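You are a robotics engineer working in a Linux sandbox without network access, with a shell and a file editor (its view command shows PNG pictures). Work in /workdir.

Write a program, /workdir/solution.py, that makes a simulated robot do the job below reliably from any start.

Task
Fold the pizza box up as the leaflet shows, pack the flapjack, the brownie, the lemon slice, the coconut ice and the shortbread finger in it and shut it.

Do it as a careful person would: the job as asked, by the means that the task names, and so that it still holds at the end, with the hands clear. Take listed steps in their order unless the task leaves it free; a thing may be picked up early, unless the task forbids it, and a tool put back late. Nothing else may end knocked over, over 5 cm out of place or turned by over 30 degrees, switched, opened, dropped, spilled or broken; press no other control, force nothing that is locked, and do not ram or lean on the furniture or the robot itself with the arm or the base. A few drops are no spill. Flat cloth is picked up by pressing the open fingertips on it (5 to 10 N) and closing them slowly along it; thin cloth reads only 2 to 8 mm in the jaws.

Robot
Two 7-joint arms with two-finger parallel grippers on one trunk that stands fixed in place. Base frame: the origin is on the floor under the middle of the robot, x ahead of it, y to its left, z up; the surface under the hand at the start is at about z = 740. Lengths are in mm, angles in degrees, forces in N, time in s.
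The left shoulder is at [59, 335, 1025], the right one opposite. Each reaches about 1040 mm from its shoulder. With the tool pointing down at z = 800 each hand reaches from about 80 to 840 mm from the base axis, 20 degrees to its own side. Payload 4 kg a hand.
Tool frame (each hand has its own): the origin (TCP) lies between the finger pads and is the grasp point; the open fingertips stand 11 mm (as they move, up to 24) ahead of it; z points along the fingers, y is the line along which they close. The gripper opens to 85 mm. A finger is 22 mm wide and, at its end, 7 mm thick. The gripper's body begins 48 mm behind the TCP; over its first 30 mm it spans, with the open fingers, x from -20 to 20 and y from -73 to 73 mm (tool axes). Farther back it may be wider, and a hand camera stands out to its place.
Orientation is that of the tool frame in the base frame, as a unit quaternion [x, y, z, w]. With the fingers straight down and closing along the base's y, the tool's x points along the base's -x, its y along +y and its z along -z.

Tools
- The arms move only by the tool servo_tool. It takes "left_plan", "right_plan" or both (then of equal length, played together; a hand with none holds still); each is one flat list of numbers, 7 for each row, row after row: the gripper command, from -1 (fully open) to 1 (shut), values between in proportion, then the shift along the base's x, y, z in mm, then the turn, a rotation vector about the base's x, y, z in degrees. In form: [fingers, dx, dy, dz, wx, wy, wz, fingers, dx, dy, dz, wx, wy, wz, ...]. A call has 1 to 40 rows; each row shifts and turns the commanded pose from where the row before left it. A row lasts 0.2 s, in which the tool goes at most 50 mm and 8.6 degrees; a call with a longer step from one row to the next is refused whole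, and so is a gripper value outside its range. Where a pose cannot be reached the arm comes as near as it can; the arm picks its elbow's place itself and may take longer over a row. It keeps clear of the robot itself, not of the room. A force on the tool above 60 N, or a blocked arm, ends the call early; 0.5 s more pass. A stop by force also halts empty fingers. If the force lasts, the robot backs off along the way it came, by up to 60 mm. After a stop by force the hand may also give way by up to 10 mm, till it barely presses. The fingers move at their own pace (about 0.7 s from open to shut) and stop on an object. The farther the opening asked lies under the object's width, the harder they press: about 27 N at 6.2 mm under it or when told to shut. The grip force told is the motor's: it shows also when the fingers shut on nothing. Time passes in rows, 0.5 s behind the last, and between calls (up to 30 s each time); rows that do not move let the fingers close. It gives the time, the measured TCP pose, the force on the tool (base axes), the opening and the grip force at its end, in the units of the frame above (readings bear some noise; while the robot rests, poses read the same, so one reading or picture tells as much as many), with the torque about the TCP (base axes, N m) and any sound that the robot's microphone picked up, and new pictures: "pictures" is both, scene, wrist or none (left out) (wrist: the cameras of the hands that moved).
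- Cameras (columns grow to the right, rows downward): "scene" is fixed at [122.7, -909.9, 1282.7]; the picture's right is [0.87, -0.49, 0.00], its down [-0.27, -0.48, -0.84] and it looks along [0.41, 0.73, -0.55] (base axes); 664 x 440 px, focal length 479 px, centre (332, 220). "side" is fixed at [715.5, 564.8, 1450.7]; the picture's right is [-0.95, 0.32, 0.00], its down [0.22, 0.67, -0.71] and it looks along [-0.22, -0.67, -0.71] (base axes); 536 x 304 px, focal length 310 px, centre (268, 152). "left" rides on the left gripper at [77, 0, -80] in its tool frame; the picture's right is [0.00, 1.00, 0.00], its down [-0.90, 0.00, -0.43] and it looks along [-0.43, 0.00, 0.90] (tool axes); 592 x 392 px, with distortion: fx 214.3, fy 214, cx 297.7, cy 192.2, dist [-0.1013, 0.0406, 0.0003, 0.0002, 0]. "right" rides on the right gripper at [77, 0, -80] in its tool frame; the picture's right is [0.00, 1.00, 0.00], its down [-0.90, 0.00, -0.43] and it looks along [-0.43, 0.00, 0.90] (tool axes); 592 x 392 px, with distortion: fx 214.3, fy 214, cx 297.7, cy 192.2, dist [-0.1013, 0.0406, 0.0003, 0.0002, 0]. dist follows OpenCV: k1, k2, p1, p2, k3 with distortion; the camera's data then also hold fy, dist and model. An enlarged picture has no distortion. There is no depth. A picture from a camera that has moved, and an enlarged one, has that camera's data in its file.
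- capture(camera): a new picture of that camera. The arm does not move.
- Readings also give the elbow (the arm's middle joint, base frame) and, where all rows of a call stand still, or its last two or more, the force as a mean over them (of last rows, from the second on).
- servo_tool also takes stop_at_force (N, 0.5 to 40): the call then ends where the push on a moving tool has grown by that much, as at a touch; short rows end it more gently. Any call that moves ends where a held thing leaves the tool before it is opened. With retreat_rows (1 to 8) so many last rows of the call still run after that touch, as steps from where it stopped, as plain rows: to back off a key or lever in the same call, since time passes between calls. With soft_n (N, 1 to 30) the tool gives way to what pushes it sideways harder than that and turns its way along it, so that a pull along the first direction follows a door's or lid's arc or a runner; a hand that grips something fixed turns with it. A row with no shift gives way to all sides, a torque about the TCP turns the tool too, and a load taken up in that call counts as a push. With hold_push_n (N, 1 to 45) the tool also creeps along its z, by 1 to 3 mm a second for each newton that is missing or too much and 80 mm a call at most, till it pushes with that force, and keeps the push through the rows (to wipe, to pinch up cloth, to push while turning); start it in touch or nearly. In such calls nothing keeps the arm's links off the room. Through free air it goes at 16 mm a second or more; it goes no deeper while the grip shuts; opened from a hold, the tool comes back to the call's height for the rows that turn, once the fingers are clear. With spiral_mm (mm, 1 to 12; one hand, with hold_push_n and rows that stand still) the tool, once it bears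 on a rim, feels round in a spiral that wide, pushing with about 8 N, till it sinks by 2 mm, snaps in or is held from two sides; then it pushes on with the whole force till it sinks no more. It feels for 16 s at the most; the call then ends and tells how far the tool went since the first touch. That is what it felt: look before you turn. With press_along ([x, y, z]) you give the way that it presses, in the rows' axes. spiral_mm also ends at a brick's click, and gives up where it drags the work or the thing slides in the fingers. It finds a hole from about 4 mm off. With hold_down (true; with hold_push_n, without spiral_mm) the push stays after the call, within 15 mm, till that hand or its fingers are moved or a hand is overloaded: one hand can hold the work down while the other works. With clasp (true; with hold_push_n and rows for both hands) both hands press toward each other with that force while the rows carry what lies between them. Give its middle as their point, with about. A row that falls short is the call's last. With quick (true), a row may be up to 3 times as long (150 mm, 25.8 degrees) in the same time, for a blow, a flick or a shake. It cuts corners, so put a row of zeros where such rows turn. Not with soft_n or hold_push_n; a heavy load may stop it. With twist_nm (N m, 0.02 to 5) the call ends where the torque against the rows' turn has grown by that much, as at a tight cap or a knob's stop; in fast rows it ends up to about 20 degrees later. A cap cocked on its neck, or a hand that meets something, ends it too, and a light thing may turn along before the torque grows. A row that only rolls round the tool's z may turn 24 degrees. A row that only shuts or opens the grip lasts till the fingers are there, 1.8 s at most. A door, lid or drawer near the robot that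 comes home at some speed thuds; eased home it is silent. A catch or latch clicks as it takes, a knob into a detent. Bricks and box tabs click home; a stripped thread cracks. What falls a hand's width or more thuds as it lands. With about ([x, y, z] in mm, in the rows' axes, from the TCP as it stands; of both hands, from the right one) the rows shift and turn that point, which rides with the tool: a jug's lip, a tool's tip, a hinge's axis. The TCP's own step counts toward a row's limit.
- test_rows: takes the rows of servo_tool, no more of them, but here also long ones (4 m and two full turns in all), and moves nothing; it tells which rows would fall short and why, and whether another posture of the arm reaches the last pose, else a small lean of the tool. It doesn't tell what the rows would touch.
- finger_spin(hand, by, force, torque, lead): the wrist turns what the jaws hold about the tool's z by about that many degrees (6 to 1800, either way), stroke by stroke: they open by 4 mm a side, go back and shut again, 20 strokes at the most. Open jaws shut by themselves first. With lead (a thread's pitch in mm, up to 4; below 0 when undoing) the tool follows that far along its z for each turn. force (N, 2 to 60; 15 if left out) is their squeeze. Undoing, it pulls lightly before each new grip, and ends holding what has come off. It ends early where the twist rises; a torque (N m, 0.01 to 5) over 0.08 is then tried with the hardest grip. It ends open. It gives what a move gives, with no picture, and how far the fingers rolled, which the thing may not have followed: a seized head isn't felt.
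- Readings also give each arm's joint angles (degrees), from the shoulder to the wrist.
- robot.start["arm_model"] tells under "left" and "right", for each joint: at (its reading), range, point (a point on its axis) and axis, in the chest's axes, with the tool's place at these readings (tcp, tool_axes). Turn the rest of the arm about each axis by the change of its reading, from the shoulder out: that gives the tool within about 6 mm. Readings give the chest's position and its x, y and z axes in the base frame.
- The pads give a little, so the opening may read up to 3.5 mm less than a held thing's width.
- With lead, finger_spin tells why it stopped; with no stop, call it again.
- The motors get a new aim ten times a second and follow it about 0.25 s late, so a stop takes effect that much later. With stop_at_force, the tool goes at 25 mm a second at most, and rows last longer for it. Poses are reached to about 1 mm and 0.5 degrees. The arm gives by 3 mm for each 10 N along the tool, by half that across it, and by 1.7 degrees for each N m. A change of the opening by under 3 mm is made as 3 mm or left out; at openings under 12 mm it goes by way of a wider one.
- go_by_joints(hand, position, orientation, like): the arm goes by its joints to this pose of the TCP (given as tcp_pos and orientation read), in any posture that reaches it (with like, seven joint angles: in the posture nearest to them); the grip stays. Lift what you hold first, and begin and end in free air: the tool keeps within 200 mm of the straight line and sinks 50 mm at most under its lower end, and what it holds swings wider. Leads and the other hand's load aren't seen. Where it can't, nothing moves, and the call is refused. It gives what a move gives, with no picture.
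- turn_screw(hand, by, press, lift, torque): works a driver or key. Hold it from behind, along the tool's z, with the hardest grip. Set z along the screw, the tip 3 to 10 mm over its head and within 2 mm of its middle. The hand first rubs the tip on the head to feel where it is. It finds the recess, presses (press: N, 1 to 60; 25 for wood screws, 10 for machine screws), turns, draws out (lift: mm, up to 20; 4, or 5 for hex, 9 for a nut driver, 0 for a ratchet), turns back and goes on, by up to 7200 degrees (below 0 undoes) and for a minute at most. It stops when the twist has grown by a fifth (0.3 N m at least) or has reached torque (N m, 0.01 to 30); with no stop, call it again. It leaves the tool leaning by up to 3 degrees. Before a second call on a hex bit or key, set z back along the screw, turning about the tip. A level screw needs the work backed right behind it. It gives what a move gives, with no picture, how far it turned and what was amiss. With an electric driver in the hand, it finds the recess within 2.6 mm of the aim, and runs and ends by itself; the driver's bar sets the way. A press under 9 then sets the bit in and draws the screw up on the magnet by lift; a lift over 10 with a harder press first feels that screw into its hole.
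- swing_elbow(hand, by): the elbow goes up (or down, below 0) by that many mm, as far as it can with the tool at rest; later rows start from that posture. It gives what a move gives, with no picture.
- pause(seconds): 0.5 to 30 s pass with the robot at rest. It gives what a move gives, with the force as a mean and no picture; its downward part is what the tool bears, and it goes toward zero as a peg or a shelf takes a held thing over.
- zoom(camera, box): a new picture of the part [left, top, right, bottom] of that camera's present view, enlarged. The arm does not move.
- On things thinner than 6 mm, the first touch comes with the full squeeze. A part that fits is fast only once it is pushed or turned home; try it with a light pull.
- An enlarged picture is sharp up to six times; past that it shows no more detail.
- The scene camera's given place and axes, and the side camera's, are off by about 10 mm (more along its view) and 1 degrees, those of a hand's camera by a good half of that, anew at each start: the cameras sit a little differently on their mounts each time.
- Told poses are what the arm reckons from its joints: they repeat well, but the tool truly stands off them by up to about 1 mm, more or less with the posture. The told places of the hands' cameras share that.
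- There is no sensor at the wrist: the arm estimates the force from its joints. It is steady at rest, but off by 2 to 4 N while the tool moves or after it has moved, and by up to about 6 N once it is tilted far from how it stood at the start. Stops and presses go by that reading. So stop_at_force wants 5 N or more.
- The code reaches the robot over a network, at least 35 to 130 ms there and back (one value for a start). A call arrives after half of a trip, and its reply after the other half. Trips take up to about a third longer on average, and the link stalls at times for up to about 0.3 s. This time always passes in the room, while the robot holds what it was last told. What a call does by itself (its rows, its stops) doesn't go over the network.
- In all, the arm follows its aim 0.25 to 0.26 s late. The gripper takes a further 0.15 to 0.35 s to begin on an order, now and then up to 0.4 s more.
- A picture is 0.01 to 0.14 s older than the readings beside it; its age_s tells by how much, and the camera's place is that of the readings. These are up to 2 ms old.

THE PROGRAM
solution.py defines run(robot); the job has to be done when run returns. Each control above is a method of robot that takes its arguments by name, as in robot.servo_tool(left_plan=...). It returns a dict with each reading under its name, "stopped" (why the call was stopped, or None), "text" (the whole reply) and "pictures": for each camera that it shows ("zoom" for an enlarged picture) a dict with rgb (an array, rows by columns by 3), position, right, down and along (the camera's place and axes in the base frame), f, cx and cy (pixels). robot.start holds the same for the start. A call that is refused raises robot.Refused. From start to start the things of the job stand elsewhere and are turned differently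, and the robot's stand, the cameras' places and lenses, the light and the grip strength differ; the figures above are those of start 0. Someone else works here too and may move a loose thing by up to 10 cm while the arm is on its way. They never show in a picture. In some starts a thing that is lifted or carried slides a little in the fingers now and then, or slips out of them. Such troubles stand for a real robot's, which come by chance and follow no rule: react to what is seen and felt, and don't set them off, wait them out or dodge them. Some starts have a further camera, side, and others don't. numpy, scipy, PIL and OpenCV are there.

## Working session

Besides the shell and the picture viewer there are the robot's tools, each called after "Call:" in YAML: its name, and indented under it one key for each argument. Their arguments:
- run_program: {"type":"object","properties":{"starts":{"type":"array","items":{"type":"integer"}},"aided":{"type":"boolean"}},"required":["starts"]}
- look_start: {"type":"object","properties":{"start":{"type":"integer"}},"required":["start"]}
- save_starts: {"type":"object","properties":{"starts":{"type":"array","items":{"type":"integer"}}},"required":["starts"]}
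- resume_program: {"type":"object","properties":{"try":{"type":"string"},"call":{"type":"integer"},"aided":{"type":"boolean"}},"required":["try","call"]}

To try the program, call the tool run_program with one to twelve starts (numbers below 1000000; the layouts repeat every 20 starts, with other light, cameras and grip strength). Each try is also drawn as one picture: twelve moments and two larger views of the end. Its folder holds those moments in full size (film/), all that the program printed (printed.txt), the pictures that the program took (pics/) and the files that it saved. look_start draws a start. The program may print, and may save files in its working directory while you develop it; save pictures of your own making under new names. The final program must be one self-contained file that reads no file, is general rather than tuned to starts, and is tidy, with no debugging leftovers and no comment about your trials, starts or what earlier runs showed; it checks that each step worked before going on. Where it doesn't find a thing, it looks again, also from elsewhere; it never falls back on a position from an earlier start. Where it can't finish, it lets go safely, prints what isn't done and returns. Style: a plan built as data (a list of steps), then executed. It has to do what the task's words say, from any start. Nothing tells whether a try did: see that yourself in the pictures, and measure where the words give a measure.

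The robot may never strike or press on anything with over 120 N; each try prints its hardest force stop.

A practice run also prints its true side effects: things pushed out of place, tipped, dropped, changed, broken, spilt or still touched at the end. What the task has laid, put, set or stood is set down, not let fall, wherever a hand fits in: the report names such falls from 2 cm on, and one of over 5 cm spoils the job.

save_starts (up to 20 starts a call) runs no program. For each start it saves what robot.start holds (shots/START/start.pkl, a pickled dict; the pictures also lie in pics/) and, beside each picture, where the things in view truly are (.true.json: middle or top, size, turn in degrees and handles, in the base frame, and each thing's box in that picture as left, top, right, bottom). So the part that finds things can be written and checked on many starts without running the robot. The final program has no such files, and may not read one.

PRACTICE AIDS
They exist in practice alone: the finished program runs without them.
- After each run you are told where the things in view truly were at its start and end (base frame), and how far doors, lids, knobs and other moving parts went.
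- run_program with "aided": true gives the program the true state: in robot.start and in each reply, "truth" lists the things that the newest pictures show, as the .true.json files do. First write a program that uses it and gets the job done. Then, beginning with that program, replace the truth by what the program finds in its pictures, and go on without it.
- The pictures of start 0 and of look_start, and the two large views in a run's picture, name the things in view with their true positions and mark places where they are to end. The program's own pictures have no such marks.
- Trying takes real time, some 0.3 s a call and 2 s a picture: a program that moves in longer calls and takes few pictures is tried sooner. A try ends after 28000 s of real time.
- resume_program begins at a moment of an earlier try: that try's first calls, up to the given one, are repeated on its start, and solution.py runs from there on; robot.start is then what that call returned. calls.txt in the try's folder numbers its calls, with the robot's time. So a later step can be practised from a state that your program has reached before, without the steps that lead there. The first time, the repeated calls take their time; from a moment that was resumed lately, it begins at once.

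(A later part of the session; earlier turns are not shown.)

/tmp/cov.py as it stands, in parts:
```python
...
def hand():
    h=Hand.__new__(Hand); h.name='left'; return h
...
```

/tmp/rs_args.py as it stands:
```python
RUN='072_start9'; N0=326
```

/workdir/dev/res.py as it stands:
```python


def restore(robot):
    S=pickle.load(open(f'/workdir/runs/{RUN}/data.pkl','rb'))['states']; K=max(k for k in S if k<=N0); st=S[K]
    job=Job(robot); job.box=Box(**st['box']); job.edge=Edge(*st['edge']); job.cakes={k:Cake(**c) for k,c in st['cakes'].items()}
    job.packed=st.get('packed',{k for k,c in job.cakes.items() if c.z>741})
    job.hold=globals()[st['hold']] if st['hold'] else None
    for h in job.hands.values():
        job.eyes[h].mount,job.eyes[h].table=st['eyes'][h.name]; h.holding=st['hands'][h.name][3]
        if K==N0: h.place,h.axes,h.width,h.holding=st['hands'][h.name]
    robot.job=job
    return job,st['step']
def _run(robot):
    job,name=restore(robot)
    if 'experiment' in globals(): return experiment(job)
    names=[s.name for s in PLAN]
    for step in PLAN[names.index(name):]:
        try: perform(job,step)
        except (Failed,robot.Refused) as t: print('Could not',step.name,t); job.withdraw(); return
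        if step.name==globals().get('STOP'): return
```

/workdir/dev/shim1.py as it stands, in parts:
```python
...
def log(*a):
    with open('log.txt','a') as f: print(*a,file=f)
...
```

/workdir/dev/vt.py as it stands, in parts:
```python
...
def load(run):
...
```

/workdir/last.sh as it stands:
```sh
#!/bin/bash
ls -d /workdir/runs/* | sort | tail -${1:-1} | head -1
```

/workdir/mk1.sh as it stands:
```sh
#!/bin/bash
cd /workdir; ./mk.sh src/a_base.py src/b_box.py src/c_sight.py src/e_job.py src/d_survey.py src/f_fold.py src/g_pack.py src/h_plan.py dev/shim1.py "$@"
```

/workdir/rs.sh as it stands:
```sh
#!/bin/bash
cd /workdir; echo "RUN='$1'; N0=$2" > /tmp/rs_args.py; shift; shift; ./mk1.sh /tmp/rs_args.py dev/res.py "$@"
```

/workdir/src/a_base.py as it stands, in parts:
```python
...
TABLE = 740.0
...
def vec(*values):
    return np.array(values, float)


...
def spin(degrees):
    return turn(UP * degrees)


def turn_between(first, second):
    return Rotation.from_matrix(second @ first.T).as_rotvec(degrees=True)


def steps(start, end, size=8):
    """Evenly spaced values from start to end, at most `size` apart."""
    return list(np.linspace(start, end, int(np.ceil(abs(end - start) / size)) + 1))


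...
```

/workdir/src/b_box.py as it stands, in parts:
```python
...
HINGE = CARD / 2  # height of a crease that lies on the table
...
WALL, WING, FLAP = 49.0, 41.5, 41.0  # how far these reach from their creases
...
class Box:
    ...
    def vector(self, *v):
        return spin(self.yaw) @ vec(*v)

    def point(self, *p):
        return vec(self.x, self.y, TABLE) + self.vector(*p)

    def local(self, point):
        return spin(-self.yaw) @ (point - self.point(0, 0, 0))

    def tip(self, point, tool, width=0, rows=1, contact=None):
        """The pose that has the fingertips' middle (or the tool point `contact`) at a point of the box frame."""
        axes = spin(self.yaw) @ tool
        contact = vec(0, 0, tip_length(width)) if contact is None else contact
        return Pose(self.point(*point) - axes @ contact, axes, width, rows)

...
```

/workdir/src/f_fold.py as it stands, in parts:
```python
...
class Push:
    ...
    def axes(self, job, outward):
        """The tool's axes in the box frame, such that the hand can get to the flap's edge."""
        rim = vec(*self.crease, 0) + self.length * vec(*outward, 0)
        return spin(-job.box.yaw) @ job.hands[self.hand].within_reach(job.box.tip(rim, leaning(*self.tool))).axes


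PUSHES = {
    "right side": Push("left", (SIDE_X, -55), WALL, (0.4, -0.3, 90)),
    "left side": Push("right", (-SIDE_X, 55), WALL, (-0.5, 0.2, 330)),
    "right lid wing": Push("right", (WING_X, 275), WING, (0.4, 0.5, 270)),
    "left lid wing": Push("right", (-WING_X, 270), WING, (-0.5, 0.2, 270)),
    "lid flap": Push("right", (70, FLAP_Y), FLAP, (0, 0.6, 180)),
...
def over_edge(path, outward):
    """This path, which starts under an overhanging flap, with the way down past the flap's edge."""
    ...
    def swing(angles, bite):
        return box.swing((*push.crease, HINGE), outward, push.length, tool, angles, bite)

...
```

Call:
run_program:
  starts: [26,28,11,13,15,17]

```text
start 26: the program ran to its end; ended at 165 s after 106 calls; force stops 0; side effects: none; picture: runs/074_start26/film.png
truly, at the start (base frame, mm): pizza box middle [360.0, -161.0, 741.0], turned -163.0 degrees; flapjack middle [434.0, 159.0, 749.0], turned -28.0 degrees; pizza box inside top [361.0, -163.0, 743.0], turned -163.0 degrees; brownie middle [276.0, 90.0, 750.0], turned -92.0 degrees; lemon slice middle [403.0, 247.0, 750.0], turned 40.0 degrees; coconut ice middle [605.0, 201.0, 750.0], turned 29.0 degrees; shortbread finger middle [590.0, 64.0, 748.0], turned 76.0 degrees; box leaflet middle [698.0, -230.0, 873.0], turned -89.0 degrees; pizza box left side middle [471.0, -128.0, 741.0], turned to 0.0 degrees (shut 90.0, open 0.0); pizza box left back ear middle [505.0, -243.0, 741.0], turned to 0.0 degrees (shut 90.0, open 0.0); pizza box back wall middle [395.0, -277.0, 741.0], turned to -0.0 degrees (shut 90.0, open 0.0); pizza box left front ear middle [436.0, -11.0, 741.0], turned to -0.0 degrees (shut 90.0, open 0.0); pizza box left lid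 wing middle [530.0, -361.0, 741.0], turned to 0.0 degrees (shut 90.0, open 0.0); pizza box front wall middle [326.0, -45.0, 741.0], turned to -0.0 degrees (shut 90.0, open 0.0); pizza box lid middle [428.0, -388.0, 741.0], turned to 0.0 degrees (shut 90.0, open 0.0); pizza box wall top middle [318.0, -19.0, 741.0], turned to -0.0 degrees (shut 90.0, open 0.0)
truly, at the end (base frame, mm): pizza box middle [341.0, -289.0, 742.0], turned -178.0 degrees; flapjack middle [434.0, 159.0, 749.0], turned -28.0 degrees; pizza box inside top [341.0, -290.0, 743.0], turned -178.0 degrees; brownie middle [276.0, 90.0, 750.0], turned -92.0 degrees; lemon slice middle [403.0, 247.0, 750.0], turned 40.0 degrees; coconut ice middle [605.0, 201.0, 750.0], turned 29.0 degrees; shortbread finger middle [590.0, 64.0, 748.0], turned 76.0 degrees; pizza box wall top middle [337.0, -141.0, 742.0], turned to 0.0 degrees (shut 90.0, open 0.0); pizza box inner wall middle [336.0, -114.0, 742.0], turned to 0.0 degrees (shut 90.0, open 0.0); pizza box front wall middle [337.0, -168.0, 742.0], turned to 0.0 degrees (shut 90.0, open 0.0); pizza box back wall middle [345.0, -409.0, 742.0], turned to 0.0 degrees (shut 90.0, open 0.0); pizza box lid middle [348.0, -525.0, 742.0], turned to -0.0 degrees (shut 90.0, open 0.0); pizza box right front ear middle [222.0, -170.0, 742.0], turned to 0.0 degrees (shut 90.0, open 0.0); pizza box right back ear middle [229.0, -412.0, 742.0], turned to 0.1 degrees (shut 90.0, open 0.0); pizza box right lid wing middle [243.0, -531.0, 742.0], turned to 0.1 degrees (shut 90.0, open 0.0); pizza box left front ear middle [453.0, -163.0, 742.0], turned to 0.0 degrees (shut 90.0, open 0.0)
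truly, parts that move: pizza box left side turns from 90 (shut) to 0 (open) degrees: 0 at the start, 0 to 0 on the way, 0 at the end; pizza box left back ear turns from 90 (shut) to 0 (open) degrees: 0 at the start, 0 to 0 on the way, 0 at the end; pizza box back wall turns from 90 (shut) to 0 (open) degrees: -0 at the start, -0 to -0 on the way, 0 at the end; pizza box left front ear turns from 90 (shut) to 0 (open) degrees: -0 at the start, -0 to -0 on the way, 0 at the end; pizza box left lid wing turns from 90 (shut) to 0 (open) degrees: 0 at the start, 0 to 0 on the way, 0 at the end; pizza box front wall turns from 90 (shut) to 0 (open) degrees: -0 at the start, -0 to -0 on the way, 0 at the end; pizza box lid turns from 90 (shut) to 0 (open) degrees: 0 at the start, 0 to 0 on the way, -0 at the end; pizza box wall top turns from 90 (shut) to 0 (open) degrees: -0 at the start, -0 to -0 on the way, 0 at the end
The left hand could not withdraw: the left hand fell short of its goal.
The left hand could not withdraw: the left hand fell short of its goal.
Could not raise the right side: the left hand fell short of its goal.
Not done: raise the right side; break the far creases; set the right side upright; raise the left side; set the left side upright; fold the back ears in; fold the front ears in; bring the front panels over the edge; raise the front wall; roll the inner wall down and lock it; bring the lid's wing over the edge; press the back ears home; raise the back wall; fold the left wing; fold the right wing; raise the lid's flap; fold the lid's flap over; slide the box back onto the table; pack the flapjack; pack the brownie; pack the lemon slice; pack the coconut ice; pack the shortbread finger; bring the box between the hands; shut the lid

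start 28: the program ran to its end; ended at 754 s after 397 calls; force stops 0; side effects: none; picture: runs/074_start28/film.png
truly, at the start (base frame, mm): pizza box middle [421.0, -182.0, 741.0], turned -164.0 degrees; flapjack middle [527.0, 49.0, 749.0], turned -15.0 degrees; pizza box inside top [421.0, -184.0, 743.0], turned -164.0 degrees; brownie middle [428.0, 193.0, 750.0], turned -126.0 degrees; lemon slice middle [368.0, 97.0, 750.0], turned -161.0 degrees; coconut ice middle [590.0, 126.0, 750.0], turned 179.0 degrees; shortbread finger middle [660.0, -10.0, 748.0], turned 149.0 degrees; pizza box left front ear middle [499.0, -33.0, 741.0], turned to -0.0 degrees (shut 90.0, open 0.0); pizza box back wall middle [454.0, -298.0, 741.0], turned to -0.0 degrees (shut 90.0, open 0.0); pizza box left back ear middle [565.0, -266.0, 741.0], turned to 0.0 degrees (shut 90.0, open 0.0); pizza box inner wall middle [373.0, -14.0, 741.0], turned to 0.0 degrees (shut 90.0, open 0.0); pizza box left side middle [532.0, -150.0, 741.0], turned to 0.0 degrees (shut 90.0, open 0.0); pizza box wall top middle [380.0, -39.0, 741.0], turned to -0.0 degrees (shut 90.0, open 0.0); pizza box lid middle [486.0, -409.0, 741.0], turned to 0.0 degrees (shut 90.0, open 0.0); pizza box right back ear middle [343.0, -329.0, 741.0], turned to 0.0 degrees (shut 90.0, open 0.0); pizza box front wall middle [388.0, -66.0, 741.0], turned to -0.0 degrees (shut 90.0, open 0.0)
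truly, at the end (base frame, mm): pizza box middle [457.0, -117.0, 741.0], turned 165.0 degrees; flapjack middle [480.0, -169.0, 752.0], turned -105.0 degrees; pizza box inside top [457.0, -119.0, 743.0], turned 165.0 degrees; brownie middle [409.0, -160.0, 753.0], turned 165.0 degrees; lemon slice middle [501.0, -95.0, 753.0], turned 76.0 degrees; coconut ice middle [436.0, -59.0, 753.0], turned 165.0 degrees; shortbread finger middle [425.0, -107.0, 751.0], turned 165.0 degrees; pizza box wall top middle [481.0, -27.0, 790.0], turned to 80.4 degrees (shut 90.0, open 0.0); pizza box front wall middle [482.0, -24.0, 766.0], turned to 89.5 degrees (shut 90.0, open 0.0); pizza box inner wall middle [480.0, -30.0, 767.0], turned to 98.7 degrees (shut 90.0, open 0.0); pizza box lid flap middle [478.0, -37.0, 766.0], turned to 101.3 degrees (shut 90.0, open 0.0); pizza box right front ear middle [420.0, -11.0, 766.0], turned to 89.6 degrees (shut 90.0, open 0.0); pizza box back wall middle [432.0, -210.0, 766.0], turned to 90.7 degrees (shut 90.0, open 0.0); pizza box right back ear middle [371.0, -188.0, 766.0], turned to 96.8 degrees (shut 90.0, open 0.0); pizza box left front ear middle [541.0, -43.0, 766.0], turned to 89.6 degrees (shut 90.0, open 0.0); pizza box left back ear middle [497.0, -221.0, 766.0], turned to 95.7 degrees (shut 90.0, open 0.0)
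truly, parts that move: pizza box left front ear turns from 90 (shut) to 0 (open) degrees: -0 at the start, -27.9 to 148.1 on the way, 89.6 at the end; pizza box back wall turns from 90 (shut) to 0 (open) degrees: -0 at the start, -0.1 to 90.7 on the way, 90.7 at the end; pizza box left back ear turns from 90 (shut) to 0 (open) degrees: 0 at the start, -27.9 to 163.2 on the way, 95.7 at the end; pizza box inner wall turns from 90 (shut) to 0 (open) degrees: 0 at the start, 0 to 109 on the way, 98.7 at the end; pizza box left side turns from 90 (shut) to 0 (open) degrees: 0 at the start, -0.1 to 146.5 on the way, 89.4 at the end; pizza box wall top turns from 90 (shut) to 0 (open) degrees: -0 at the start, -0 to 98.2 on the way, 80.4 at the end; pizza box lid turns from 90 (shut) to 0 (open) degrees: 0 at the start, -2.7 to 90.8 on the way, 90.8 at the end; pizza box right back ear turns from 90 (shut) to 0 (open) degrees: 0 at the start, -21 to 164.9 on the way, 96.8 at the end
The box is folded, packed and shut.

start 11: the program ran to its end; ended at 1 s after 2 calls; force stops 0; side effects: none; picture: runs/074_start11/film.png
truly, at the start (base frame, mm): pizza box middle [489.0, -180.0, 741.0], turned 148.0 degrees; flapjack middle [400.0, 201.0, 749.0], turned 163.0 degrees; pizza box inside top [488.0, -182.0, 743.0], turned 148.0 degrees; brownie middle [432.0, 289.0, 750.0], turned -68.0 degrees; lemon slice middle [582.0, 66.0, 750.0], turned -153.0 degrees; coconut ice middle [491.0, 73.0, 750.0], turned -70.0 degrees; shortbread finger middle [535.0, 316.0, 748.0], turned 137.0 degrees; pizza box right side middle [391.0, -119.0, 741.0], turned to 0.0 degrees (shut 90.0, open 0.0); pizza box right front ear middle [456.0, -15.0, 741.0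], turned to -0.0 degrees (shut 90.0, open 0.0); pizza box front wall middle [553.0, -78.0, 741.0], turned to -0.0 degrees (shut 90.0, open 0.0); pizza box wall top middle [568.0, -55.0, 741.0], turned to -0.0 degrees (shut 90.0, open 0.0); pizza box inner wall middle [582.0, -32.0, 741.0], turned to 0.0 degrees (shut 90.0, open 0.0); pizza box right back ear middle [327.0, -220.0, 741.0], turned to 0.0 degrees (shut 90.0, open 0.0); pizza box back wall middle [424.0, -282.0, 741.0], turned to -0.0 degrees (shut 90.0, open 0.0); pizza box left side middle [586.0, -242.0, 741.0], turned to 0.0 degrees (shut 90.0, open 0.0); pizza box left front ear middle [652.0, -138.0, 741.0], turned to -0.0 degrees (shut 90.0, open 0.0)
truly, at the end (base frame, mm): pizza box middle [489.0, -180.0, 741.0], turned 148.0 degrees; flapjack middle [400.0, 201.0, 749.0], turned 163.0 degrees; pizza box inside top [488.0, -182.0, 743.0], turned 148.0 degrees; brownie middle [432.0, 289.0, 750.0], turned -68.0 degrees; lemon slice middle [582.0, 66.0, 750.0], turned -153.0 degrees; coconut ice middle [491.0, 73.0, 750.0], turned -70.0 degrees; shortbread finger middle [535.0, 316.0, 748.0], turned 137.0 degrees; pizza box right side middle [391.0, -119.0, 741.0], turned to 0.0 degrees (shut 90.0, open 0.0); pizza box right front ear middle [456.0, -15.0, 741.0], turned to -0.0 degrees (shut 90.0, open 0.0); pizza box front wall middle [553.0, -78.0, 741.0], turned to -0.0 degrees (shut 90.0, open 0.0); pizza box wall top middle [568.0, -55.0, 741.0], turned to -0.0 degrees (shut 90.0, open 0.0); pizza box inner wall middle [582.0, -32.0, 741.0], turned to 0.0 degrees (shut 90.0, open 0.0); pizza box right back ear middle [327.0, -220.0, 741.0], turned to 0.0 degrees (shut 90.0, open 0.0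); pizza box back wall middle [424.0, -282.0, 741.0], turned to -0.0 degrees (shut 90.0, open 0.0); pizza box left side middle [586.0, -242.0, 741.0], turned to 0.0 degrees (shut 90.0, open 0.0); pizza box left front ear middle [652.0, -138.0, 741.0], turned to -0.0 degrees (shut 90.0, open 0.0)
truly, parts that move: pizza box right side turns from 90 (shut) to 0 (open) degrees: 0 at the start, 0 to 0 on the way, 0 at the end; pizza box right front ear turns from 90 (shut) to 0 (open) degrees: -0 at the start, -0 to -0 on the way, -0 at the end; pizza box front wall turns from 90 (shut) to 0 (open) degrees: -0 at the start, -0 to -0 on the way, -0 at the end; pizza box wall top turns from 90 (shut) to 0 (open) degrees: -0 at the start, -0 to -0 on the way, -0 at the end; pizza box inner wall turns from 90 (shut) to 0 (open) degrees: 0 at the start, 0 to 0 on the way, 0 at the end; pizza box right back ear turns from 90 (shut) to 0 (open) degrees: 0 at the start, 0 to 0 on the way, 0 at the end; pizza box back wall turns from 90 (shut) to 0 (open) degrees: -0 at the start, -0 to -0 on the way, -0 at the end; pizza box left side turns from 90 (shut) to 0 (open) degrees: 0 at the start, 0 to 0 on the way, 0 at the end
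Could not find the blank: it found no way there; nothing moved.
Not done: find the blank; measure the cameras and the table's edge; find the cakes; bring the blank to the edge; raise the right side; break the far creases; set the right side upright; raise the left side; set the left side upright; fold the back ears in; fold the front ears in; bring the front panels over the edge; raise the front wall; roll the inner wall down and lock it; bring the lid's wing over the edge; press the back ears home; raise the back wall; fold the left wing; fold the right wing; raise the lid's flap; fold the lid's flap over; slide the box back onto the table; pack the flapjack; pack the brownie; pack the lemon slice; pack the coconut ice; pack the shortbread finger; bring the box between the hands; shut the lid

start 13: the program ran to its end; ended at 763 s after 408 calls; force stops 0; side effects: none; picture: runs/074_start13/film.png
truly, at the start (base frame, mm): pizza box middle [435.0, -145.0, 741.0], turned 177.0 degrees; flapjack middle [640.0, 50.0, 749.0], turned 48.0 degrees; pizza box inside top [435.0, -147.0, 743.0], turned 177.0 degrees; brownie middle [493.0, 167.0, 750.0], turned -26.0 degrees; lemon slice middle [651.0, 176.0, 750.0], turned 148.0 degrees; coconut ice middle [334.0, 249.0, 750.0], turned -22.0 degrees; shortbread finger middle [487.0, 270.0, 748.0], turned -49.0 degrees; pizza box left side middle [551.0, -152.0, 741.0], turned to 0.0 degrees (shut 90.0, open 0.0); pizza box left front ear middle [558.0, -30.0, 741.0], turned to -0.0 degrees (shut 90.0, open 0.0); pizza box front wall middle [443.0, -25.0, 741.0], turned to -0.0 degrees (shut 90.0, open 0.0); pizza box wall top middle [444.0, 3.0, 741.0], turned to -0.0 degrees (shut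 90.0, open 0.0); pizza box left back ear middle [544.0, -272.0, 741.0], turned to 0.0 degrees (shut 90.0, open 0.0); pizza box inner wall middle [446.0, 30.0, 741.0], turned to 0.0 degrees (shut 90.0, open 0.0); pizza box back wall middle [428.0, -266.0, 741.0], turned to -0.0 degrees (shut 90.0, open 0.0); box leaflet middle [763.0, -259.0, 873.0], turned -89.0 degrees; pizza box right side middle [320.0, -138.0, 741.0], turned to 0.0 degrees (shut 90.0, open 0.0)
truly, at the end (base frame, mm): pizza box middle [463.0, -119.0, 741.0], turned 167.0 degrees; flapjack middle [489.0, -169.0, 752.0], turned 77.0 degrees; pizza box inside top [463.0, -121.0, 743.0], turned 167.0 degrees; brownie middle [416.0, -164.0, 753.0], turned -103.0 degrees; lemon slice middle [507.0, -95.0, 753.0], turned 77.0 degrees; coconut ice middle [441.0, -59.0, 753.0], turned -13.0 degrees; shortbread finger middle [428.0, -110.0, 751.0], turned -13.0 degrees; pizza box wall top middle [484.0, -28.0, 790.0], turned to 80.5 degrees (shut 90.0, open 0.0); pizza box front wall middle [485.0, -25.0, 766.0], turned to 89.5 degrees (shut 90.0, open 0.0); pizza box inner wall middle [484.0, -32.0, 767.0], turned to 98.5 degrees (shut 90.0, open 0.0); pizza box lid flap middle [482.0, -39.0, 766.0], turned to 101.3 degrees (shut 90.0, open 0.0); pizza box right front ear middle [424.0, -14.0, 766.0], turned to 89.6 degrees (shut 90.0, open 0.0); pizza box back wall middle [441.0, -213.0, 766.0], turned to 90.7 degrees (shut 90.0, open 0.0); pizza box right back ear middle [379.0, -192.0, 766.0], turned to 96.5 degrees (shut 90.0, open 0.0); pizza box left front ear middle [545.0, -43.0, 766.0], turned to 89.6 degrees (shut 90.0, open 0.0); pizza box lid middle [462.0, -124.0, 787.0], turned to 90.6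 degrees (shut 90.0, open 0.0)
truly, parts that move: pizza box left side turns from 90 (shut) to 0 (open) degrees: 0 at the start, 0 to 146.4 on the way, 89.4 at the end; pizza box left front ear turns from 90 (shut) to 0 (open) degrees: -0 at the start, -27.9 to 149 on the way, 89.6 at the end; pizza box front wall turns from 90 (shut) to 0 (open) degrees: -0 at the start, -0 to 92.4 on the way, 89.5 at the end; pizza box wall top turns from 90 (shut) to 0 (open) degrees: -0 at the start, -0 to 98.5 on the way, 80.5 at the end; pizza box left back ear turns from 90 (shut) to 0 (open) degrees: 0 at the start, -27.9 to 164.7 on the way, 96.6 at the end; pizza box inner wall turns from 90 (shut) to 0 (open) degrees: 0 at the start, 0 to 108.3 on the way, 98.5 at the end; pizza box back wall turns from 90 (shut) to 0 (open) degrees: -0 at the start, -0.1 to 90.7 on the way, 90.7 at the end; pizza box right side turns from 90 (shut) to 0 (open) degrees: 0 at the start, 0 to 144.2 on the way, 89.4 at the end
The box is folded, packed and shut.

start 15: the program ran to its end; ended at 778 s after 421 calls; force stops 0; side effects: none; picture: runs/074_start15/film.png
truly, at the start (base frame, mm): pizza box middle [373.0, -193.0, 741.0], turned 172.0 degrees; flapjack middle [510.0, 217.0, 749.0], turned -74.0 degrees; pizza box inside top [373.0, -194.0, 743.0], turned 172.0 degrees; brownie middle [353.0, 148.0, 750.0], turned 162.0 degrees; lemon slice middle [477.0, 137.0, 750.0], turned 165.0 degrees; coconut ice middle [295.0, 220.0, 750.0], turned -87.0 degrees; shortbread finger middle [414.0, 230.0, 748.0], turned 81.0 degrees; pizza box left side middle [487.0, -210.0, 741.0], turned to 0.0 degrees (shut 90.0, open 0.0); pizza box left front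 ear middle [505.0, -89.0, 741.0], turned to -0.0 degrees (shut 90.0, open 0.0); pizza box left back ear middle [469.0, -329.0, 741.0], turned to 0.0 degrees (shut 90.0, open 0.0); box leaflet middle [726.0, -317.0, 873.0], turned -103.0 degrees; pizza box front wall middle [391.0, -73.0, 741.0], turned to -0.0 degrees (shut 90.0, open 0.0); pizza box wall top middle [395.0, -46.0, 741.0], turned to -0.0 degrees (shut 90.0, open 0.0); pizza box inner wall middle [399.0, -20.0, 741.0], turned to 0.0 degrees (shut 90.0, open 0.0); pizza box back wall middle [355.0, -312.0, 741.0], turned to -0.0 degrees (shut 90.0, open 0.0); pizza box right side middle [259.0, -176.0, 741.0], turned to 0.0 degrees (shut 90.0, open 0.0)
truly, at the end (base frame, mm): pizza box middle [456.0, -114.0, 741.0], turned 164.0 degrees; flapjack middle [479.0, -163.0, 752.0], turned -106.0 degrees; pizza box inside top [455.0, -116.0, 743.0], turned 164.0 degrees; brownie middle [407.0, -156.0, 753.0], turned 164.0 degrees; lemon slice middle [500.0, -91.0, 753.0], turned 74.0 degrees; coconut ice middle [436.0, -55.0, 753.0], turned -17.0 degrees; shortbread finger middle [424.0, -102.0, 751.0], turned 164.0 degrees; pizza box wall top middle [482.0, -24.0, 790.0], turned to 80.8 degrees (shut 90.0, open 0.0); pizza box front wall middle [482.0, -21.0, 766.0], turned to 89.5 degrees (shut 90.0, open 0.0); pizza box inner wall middle [480.0, -28.0, 767.0], turned to 98.2 degrees (shut 90.0, open 0.0); pizza box lid flap middle [479.0, -34.0, 766.0], turned to 99.9 degrees (shut 90.0, open 0.0); pizza box right front ear middle [421.0, -7.0, 766.0], turned to 89.6 degrees (shut 90.0, open 0.0); pizza box back wall middle [429.0, -207.0, 766.0], turned to 90.7 degrees (shut 90.0, open 0.0); pizza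 box left front ear middle [542.0, -41.0, 766.0], turned to 89.6 degrees (shut 90.0, open 0.0); pizza box right back ear middle [369.0, -183.0, 766.0], turned to 95.9 degrees (shut 90.0, open 0.0); pizza box lid middle [455.0, -118.0, 787.0], turned to 90.7 degrees (shut 90.0, open 0.0)
truly, parts that move: pizza box left side turns from 90 (shut) to 0 (open) degrees: 0 at the start, -0.1 to 146.5 on the way, 89.4 at the end; pizza box left front ear turns from 90 (shut) to 0 (open) degrees: -0 at the start, -27.9 to 148.3 on the way, 89.6 at the end; pizza box left back ear turns from 90 (shut) to 0 (open) degrees: 0 at the start, -27.9 to 164 on the way, 96.3 at the end; pizza box front wall turns from 90 (shut) to 0 (open) degrees: -0 at the start, -0 to 92.3 on the way, 89.5 at the end; pizza box wall top turns from 90 (shut) to 0 (open) degrees: -0 at the start, -0 to 97.5 on the way, 80.8 at the end; pizza box inner wall turns from 90 (shut) to 0 (open) degrees: 0 at the start, 0 to 108.7 on the way, 98.2 at the end; pizza box back wall turns from 90 (shut) to 0 (open) degrees: -0 at the start, -0.1 to 90.7 on the way, 90.7 at the end; pizza box right side turns from 90 (shut) to 0 (open) degrees: 0 at the start, 0 to 145.3 on the way, 89.4 at the end
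The box is folded, packed and shut.

start 17: the program ran to its end; ended at 753 s after 397 calls; force stops 0; side effects: none; picture: runs/074_start17/film.png
truly, at the start (base frame, mm): pizza box middle [396.0, -184.0, 741.0], turned -179.0 degrees; flapjack middle [294.0, 90.0, 749.0], turned -89.0 degrees; pizza box inside top [396.0, -186.0, 743.0], turned -179.0 degrees; brownie middle [559.0, 270.0, 750.0], turned 154.0 degrees; lemon slice middle [491.0, 137.0, 750.0], turned 53.0 degrees; coconut ice middle [552.0, 31.0, 750.0], turned -61.0 degrees; shortbread finger middle [317.0, 230.0, 748.0], turned 95.0 degrees; pizza box left side middle [512.0, -183.0, 741.0], turned to 0.0 degrees (shut 90.0, open 0.0); pizza box left front ear middle [511.0, -61.0, 741.0], turned to -0.0 degrees (shut 90.0, open 0.0); pizza box front wall middle [395.0, -63.0, 741.0], turned to -0.0 degrees (shut 90.0, open 0.0); pizza box left back ear middle [513.0, -303.0, 741.0], turned to 0.0 degrees (shut 90.0, open 0.0); pizza box wall top middle [395.0, -36.0, 741.0], turned to -0.0 degrees (shut 90.0, open 0.0); pizza box inner wall middle [395.0, -9.0, 741.0], turned to 0.0 degrees (shut 90.0, open 0.0); box leaflet middle [791.0, -171.0, 873.0], turned -88.0 degrees; pizza box back wall middle [398.0, -305.0, 741.0], turned to -0.0 degrees (shut 90.0, open 0.0); pizza box right side middle [281.0, -185.0, 741.0], turned to 0.0 degrees (shut 90.0, open 0.0)
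truly, at the end (base frame, mm): pizza box middle [457.0, -118.0, 741.0], turned 166.0 degrees; flapjack middle [482.0, -168.0, 752.0], turned 76.0 degrees; pizza box inside top [456.0, -120.0, 743.0], turned 166.0 degrees; brownie middle [410.0, -162.0, 753.0], turned 76.0 degrees; lemon slice middle [501.0, -91.0, 753.0], turned 76.0 degrees; coconut ice middle [434.0, -58.0, 753.0], turned -14.0 degrees; shortbread finger middle [419.0, -107.0, 751.0], turned -14.0 degrees; pizza box wall top middle [479.0, -28.0, 790.0], turned to 80.5 degrees (shut 90.0, open 0.0); pizza box front wall middle [480.0, -24.0, 766.0], turned to 89.5 degrees (shut 90.0, open 0.0); pizza box inner wall middle [479.0, -31.0, 767.0], turned to 98.5 degrees (shut 90.0, open 0.0); pizza box right front ear middle [419.0, -13.0, 766.0], turned to 89.6 degrees (shut 90.0, open 0.0); pizza box lid flap middle [477.0, -39.0, 764.0], turned to 102.9 degrees (shut 90.0, open 0.0); pizza box back wall middle [433.0, -212.0, 766.0], turned to 90.7 degrees (shut 90.0, open 0.0); pizza box right back ear middle [372.0, -190.0, 766.0], turned to 97.1 degrees (shut 90.0, open 0.0); pizza box left front ear middle [540.0, -43.0, 766.0], turned to 89.6 degrees (shut 90.0, open 0.0); pizza box left back ear middle [498.0, -222.0, 766.0], turned to 95.9 degrees (shut 90.0, open 0.0)
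truly, parts that move: pizza box left side turns from 90 (shut) to 0 (open) degrees: 0 at the start, -0.1 to 146.6 on the way, 89.6 at the end; pizza box left front ear turns from 90 (shut) to 0 (open) degrees: -0 at the start, -27.9 to 147.2 on the way, 89.6 at the end; pizza box front wall turns from 90 (shut) to 0 (open) degrees: -0 at the start, -0 to 92.3 on the way, 89.5 at the end; pizza box left back ear turns from 90 (shut) to 0 (open) degrees: 0 at the start, -27.9 to 163.4 on the way, 95.9 at the end; pizza box wall top turns from 90 (shut) to 0 (open) degrees: -0 at the start, -0 to 97.7 on the way, 80.5 at the end; pizza box inner wall turns from 90 (shut) to 0 (open) degrees: 0 at the start, 0 to 108.8 on the way, 98.5 at the end; pizza box back wall turns from 90 (shut) to 0 (open) degrees: -0 at the start, -0.1 to 90.7 on the way, 90.7 at the end; pizza box right side turns from 90 (shut) to 0 (open) degrees: 0 at the start, 0 to 146.4 on the way, 89.6 at the end
The box is folded, packed and shut.
```

```bash
cd /workdir; ./sm.sh $(ls runs | grep ^074)
```

```text
== 074_start11 end 1 0.9 real 1
  find the blank @0 j3 -29 - | [0] REFUSED go_by_joints it found no way there; nothing moved
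  find the blank @0 j3 -29 - | WITHDRAW it found no way there; nothing moved
== 074_start13 end 408 762.6 real 1171
  fold the left wing @243 j3 | [255] WEAK press 23.3 of 30
  slide the box back onto th | [292] box 322,-297/179.6 d=[-0. 27. -1.] q=456/1.00  BW=18
  pack the coconut ice @347  | [353] grip w 41.1 f 0.3
== 074_start15 end 421 777.6 real 1174
  find the cakes @12 j3 -36  | [20] cakes fl 512,217 m1.2 br 354,147 m2.0 co 294,222 m1.8 le 478,136 m1.7 sh 415,231 m1.9
  fold the left wing @245 j3 | [256] WEAK press 23.1 of 30
  slide the box back onto th | [293] box 269,-323/179.7 d=[ 1. 27. -1.] q=379/0.99  BW=18
  pack the flapjack @307 j3  | [311] flap misfit 2.95 d=[ 20.8 -13.8   5.5]
  pack the flapjack @307 j3  | [319] cakes co 294,222 m1.5 br 354,147 m2.0 fl 553,157 m1.4 le 478,136 m1.5 sh 415,231 m1.9
  pack the flapjack @307 j3  | [325] stop: stopped in row 6 (left hand): the held thing left the tool; the commanded pose is now the
== 074_start17 end 397 752.3 real 1152
  fold the left wing @235 j3 | [247] WEAK press 23.4 of 30
  slide the box back onto th | [283] box 275,-322/180.0 d=[-0. 27. -1.] q=387/0.98  BW=19
  shut the lid @378 j3 -1 -4 | [384] WEAK press 7.6 of 12
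== 074_start26 end 106 165.1 real 217
  raise the right side @50 j | [59] left hand : row 2 (row 2: the arm would meet the robot's body; short by 15.0 mm and 0.0 degrees)
  raise the right side @50 j | WITHDRAW the left hand fell short of its goal
  raise the right side @50 j | [60] left hand : row 4 (row 4: the arm would meet the other arm; short by 29.0 mm and 0.0 degrees)
  raise the right side @50 j | [77] left hand : row 2 (row 2: the arm would meet the robot's body; short by 15.0 mm and 0.0 degrees)
  raise the right side @50 j | WITHDRAW the left hand fell short of its goal
  raise the right side @50 j | [94] left hand : row 2 (row 2: the arm would meet the robot's body; short by 15.0 mm and 0.0 degrees)
  raise the right side @50 j | WITHDRAW the left hand fell short of its goal
  raise the right side @50 j | [95] left hand : row 4 (row 4: the arm would meet the other arm; short by 32.0 mm and 0.0 degrees)
  raise the right side @50 j | [102] ELBOW right [-63.5, 10.1, -29.9, 107.8, -7.0, 71.8, 38.2]
  raise the right side @50 j | WITHDRAW the left hand fell short of its goal
== 074_start28 end 397 753.5 real 1126
  find the cakes @12 j3 -29  | [20] cakes br 428,192 m1.1 fl 526,48 m1.6 co 589,126 m1.9 le 367,97 m2.1 sh 659,-9 m1.9
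  raise the left side @99 j3 | [110] WEAK press 25.2 of 32
  fold the left wing @233 j3 | [245] WEAK press 19.9 of 30
  slide the box back onto th | [281] box 326,-288/179.3 d=[ 1. 33. -1.] q=395/0.99  BW=16
  pack the brownie @308 j3 - | [315] stop: stopped in row 6 (left hand): the held thing left the tool; the commanded pose is now the
```

```bash
cd /workdir
python - <<'E'
import pickle,numpy as np
for s in range(20):
    d=pickle.load(open(f'/workdir/shots/{s}/start.pkl','rb')); print(s,np.round(d['left_tcp_pos']),np.round(d['right_tcp_pos']),np.round(d['left_joint angles'])[[2,6]],np.round(d['right_joint angles'])[[2,6]],end=' | ' if s%2==0 else '\n')
E
grep -h mounts runs/0{57,58,67,74}_*/log.txt | sed 's/.*edge/edge/' | cut -c1-18 | tr '\n' ' '; sed -n '/raise the right side/,/WITHDRAW/p' runs/074_start26/log.txt | cut -c1-150; grep -B4 'raise the right side' runs/074_start26/log.txt | cut -c1-100
cat > /tmp/x.py <<'E'
def experiment(job):
    box=job.box; hand=job.left; push=PUSHES['right side']; hand.width=0
    for lean in ((0.4,-0.3,90),(0.25,-0.3,90),(0.4,-0.3,180),(0.4,0,90)):
        tool=replace(push,tool=lean).axes(job,(1,0)); out=[]
        for z in (-16,-12,-8,-4,0):
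            for x in range(172,215,2):
                p=box.tip(box.local(vec(x,box.point(0,-55,0)[1],TABLE+z)),tool)
                up=vec(0,0,p.place[2]-hand.place[2]); rows=[1,*(p.place-hand.place-up),*turn_between(hand.axes,p.axes),1,*up,0,0,0]
                t=job.robot.r.test_rows(left_plan=[float(v) for v in rows])['text']
                if 'short' not in t and 'meet' not in t: break
            out.append(x)
        log(lean,(spin(box.yaw)@tool)[:,2].round(2),out)
    tool=push.axes(job,(1,0)); path=box.swing((*push.crease,HINGE),(1,0),WALL,tool,steps(-6,100),0.4*WALL)
    log(box.point(140.5,-55,0),job.edge.x+job.edge.slope*-230)
    for p in over_edge(path,box.vector(1,0,0))[:7]: log(p.place+24*p.axes[:,2])
E
./rs.sh 074_start26 58 /tmp/x.py
```

```text
0 [ 499.  215. 1004.] [ 487. -242. 1052.] [-37. 151.] [-66. 143.] | 1 [ 495.  225. 1017.] [ 489. -238. 1066.] [-35. 154.] [-68. 142.]
2 [486. 243. 993.] [ 522. -152. 1034.] [-33. 156.] [-39. 144.] | 3 [522. 149. 994.] [ 480. -256. 1021.] [-29. 146.] [-78. 134.]
4 [ 451.   90. 1046.] [ 507. -382.  986.] [-22. 141.] [  75. -138.] | 5 [ 440.  135. 1056.] [ 497. -220. 1036.] [-25. 145.] [-63. 140.]
6 [539. 321. 986.] [ 507. -193. 1028.] [  46. -161.] [-51. 143.] | 7 [564. 274. 973.] [ 506. -200. 1015.] [-81. 134.] [-55. 141.]
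8 [ 518.  162. 1022.] [ 489. -238. 1067.] [-40. 144.] [-68. 142.] | 9 [ 417.  194. 1080.] [ 485. -245.  990.] [-60. 143.] [-52. 147.]
10 [ 484.  247. 1030.] [ 530. -117.  979.] [-60. 145.] [-34. 140.] | 11 [ 478.  257. 1005.] [ 451.  -91. 1066.] [-30. 160.] [-24. 141.]
12 [ 426.  172. 1068.] [ 457. -293. 1038.] [-37. 147.] [-86. 136.] | 13 [ 473.  268. 1078.] [ 530. -119. 1007.] [-31. 163.] [-36. 141.]
14 [ 486.  244. 1026.] [ 512. -182.  977.] [-59. 145.] [-46. 141.] | 15 [ 481.  254. 1066.] [ 512. -184. 1008.] [-58. 149.] [-48. 142.]
16 [518. 166. 974.] [ 482. -252. 1047.] [-29. 148.] [-76. 138.] | 17 [ 429.  165. 1058.] [ 525. -139.  975.] [-29. 148.] [-36. 142.]
18 [525. 342. 994.] [ 441. -130. 1070.] [  42. -161.] [-41. 140.] | 19 [512. 180. 988.] [ 503. -206. 1024.] [-44. 142.] [-58. 140.]
edge 272 0.0033 bo edge 273 0.0033 bo edge 218 -0.0108 b edge 321 0.0169 bo edge 271 -0.0033 b edge 270 -0.0108 b edge 275 0.0108 bo edge 223 0.0108 bo edge 219 -0.0108 b edge 218 -0.0108 b edge 271 -0.0033 b raise the right side @50 j3 -21 -27
   [59] left hand : row 2 (row 2: the arm would meet the robot's body; short by 15.0 mm and 0.0 degrees)
   WITHDRAW the left hand fell short of its goal
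   [20] cakes fl 433,159 m1.1 le 402,248 m1.4 co 605,202 m1.3 br 277,90 m1.8 sh 590,64 m1.6
bring the blank to the edge @20 j3 -49 -32
   [35] box 339,-287/184.4 d=[-3.  3.  4.] q=534/0.98 
   [50] box 340,-288/181.7 d=[-2.  2.  1.] q=515/0.98 
raise the right side @50 j3 -21 -27
```

Call:
resume_program:
  try: "074_start26"
  call: 58

```text
start 26: the program ran to its end; ended at 97 s after 184 calls; force stops 0; side effects: wj box is still touched; picture: runs/075_start26/film.png
truly, at the start (base frame, mm): pizza box middle [360.0, -161.0, 741.0], turned -163.0 degrees; flapjack middle [434.0, 159.0, 749.0], turned -28.0 degrees; pizza box inside top [361.0, -163.0, 743.0], turned -163.0 degrees; brownie middle [276.0, 90.0, 750.0], turned -92.0 degrees; lemon slice middle [403.0, 247.0, 750.0], turned 40.0 degrees; coconut ice middle [605.0, 201.0, 750.0], turned 29.0 degrees; shortbread finger middle [590.0, 64.0, 748.0], turned 76.0 degrees; box leaflet middle [698.0, -230.0, 873.0], turned -89.0 degrees; pizza box left side middle [471.0, -128.0, 741.0], turned to 0.0 degrees (shut 90.0, open 0.0); pizza box left back ear middle [505.0, -243.0, 741.0], turned to 0.0 degrees (shut 90.0, open 0.0); pizza box back wall middle [395.0, -277.0, 741.0], turned to -0.0 degrees (shut 90.0, open 0.0); pizza box left front ear middle [436.0, -11.0, 741.0], turned to -0.0 degrees (shut 90.0, open 0.0); pizza box left lid wing middle [530.0, -361.0, 741.0], turned to 0.0 degrees (shut 90.0, open 0.0); pizza box front wall middle [326.0, -45.0, 741.0], turned to -0.0 degrees (shut 90.0, open 0.0); pizza box lid middle [428.0, -388.0, 741.0], turned to 0.0 degrees (shut 90.0, open 0.0); pizza box wall top middle [318.0, -19.0, 741.0], turned to -0.0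 degrees (shut 90.0, open 0.0)
truly, at the end (base frame, mm): pizza box middle [341.0, -289.0, 741.0], turned -178.0 degrees; flapjack middle [434.0, 159.0, 749.0], turned -28.0 degrees; pizza box inside top [341.0, -290.0, 743.0], turned -178.0 degrees; brownie middle [276.0, 90.0, 750.0], turned -92.0 degrees; lemon slice middle [403.0, 247.0, 750.0], turned 40.0 degrees; coconut ice middle [605.0, 201.0, 750.0], turned 29.0 degrees; shortbread finger middle [590.0, 64.0, 748.0], turned 76.0 degrees; pizza box back wall middle [345.0, -409.0, 741.0], turned to 0.0 degrees (shut 90.0, open 0.0); pizza box right front ear middle [222.0, -170.0, 742.0], turned to 0.0 degrees (shut 90.0, open 0.0); pizza box right side middle [225.0, -292.0, 742.0], turned to 0.0 degrees (shut 90.0, open 0.0); pizza box left side middle [457.0, -285.0, 742.0], turned to 0.0 degrees (shut 90.0, open 0.0); pizza box left back ear middle [460.0, -405.0, 742.0], turned to 0.0 degrees (shut 90.0, open 0.0); pizza box right back ear middle [229.0, -412.0, 742.0], turned to 0.1 degrees (shut 90.0, open 0.0); pizza box front wall middle [337.0, -168.0, 742.0], turned to 0.0 degrees (shut 90.0, open 0.0); pizza box lid middle [348.0, -525.0, 741.0], turned to -0.0 degrees (shut 90.0, open 0.0); pizza box wall top middle [337.0, -140.0, 742.0], turned to 0.0 degrees (shut 90.0, open 0.0)
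truly, parts that move: pizza box left side turns from 90 (shut) to 0 (open) degrees: 0 at the start, 0 to 0 on the way, 0 at the end; pizza box left back ear turns from 90 (shut) to 0 (open) degrees: 0 at the start, 0 to 0 on the way, 0 at the end; pizza box back wall turns from 90 (shut) to 0 (open) degrees: -0 at the start, -0 to -0 on the way, 0 at the end; pizza box left front ear turns from 90 (shut) to 0 (open) degrees: -0 at the start, -0 to -0 on the way, 0 at the end; pizza box left lid wing turns from 90 (shut) to 0 (open) degrees: 0 at the start, 0 to 0 on the way, 0 at the end; pizza box front wall turns from 90 (shut) to 0 (open) degrees: -0 at the start, -0 to -0 on the way, 0 at the end; pizza box lid turns from 90 (shut) to 0 (open) degrees: 0 at the start, 0 to 0 on the way, -0 at the end; pizza box wall top turns from 90 (shut) to 0 (open) degrees: -0 at the start, -0 to -0 on the way, 0 at the end
```

```bash
cd /workdir; cat $(./last.sh)/log.txt | cut -c1-190 | head -70
```

```text
(0.4, -0.3, 90) [ 0.4 -0.3 -0.9] [184, 184, 182, 180, 176]
(0.25, -0.3, 90) [ 0.2 -0.3 -0.9] [182, 180, 180, 178, 172]
(0.4, -0.3, 180) [ 0.4 -0.3 -0.9] [184, 182, 180, 178, 176]
(0.4, 0, 90) [ 0.4  0.  -0.9] [214, 214, 214, 214, 214]
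[ 198.  -237.3  740. ] 220.7416191415456
[ 169.8 -223.8  754.8]
[ 180.8 -231.5  728. ]
[ 195.4 -231.1  728. ]
[ 197.4 -232.9  728. ]
[ 200.3 -234.8  728. ]
[ 202.4 -235.4  732. ]
[ 204.3 -235.4  738.1]
end 58 0 real 37
```

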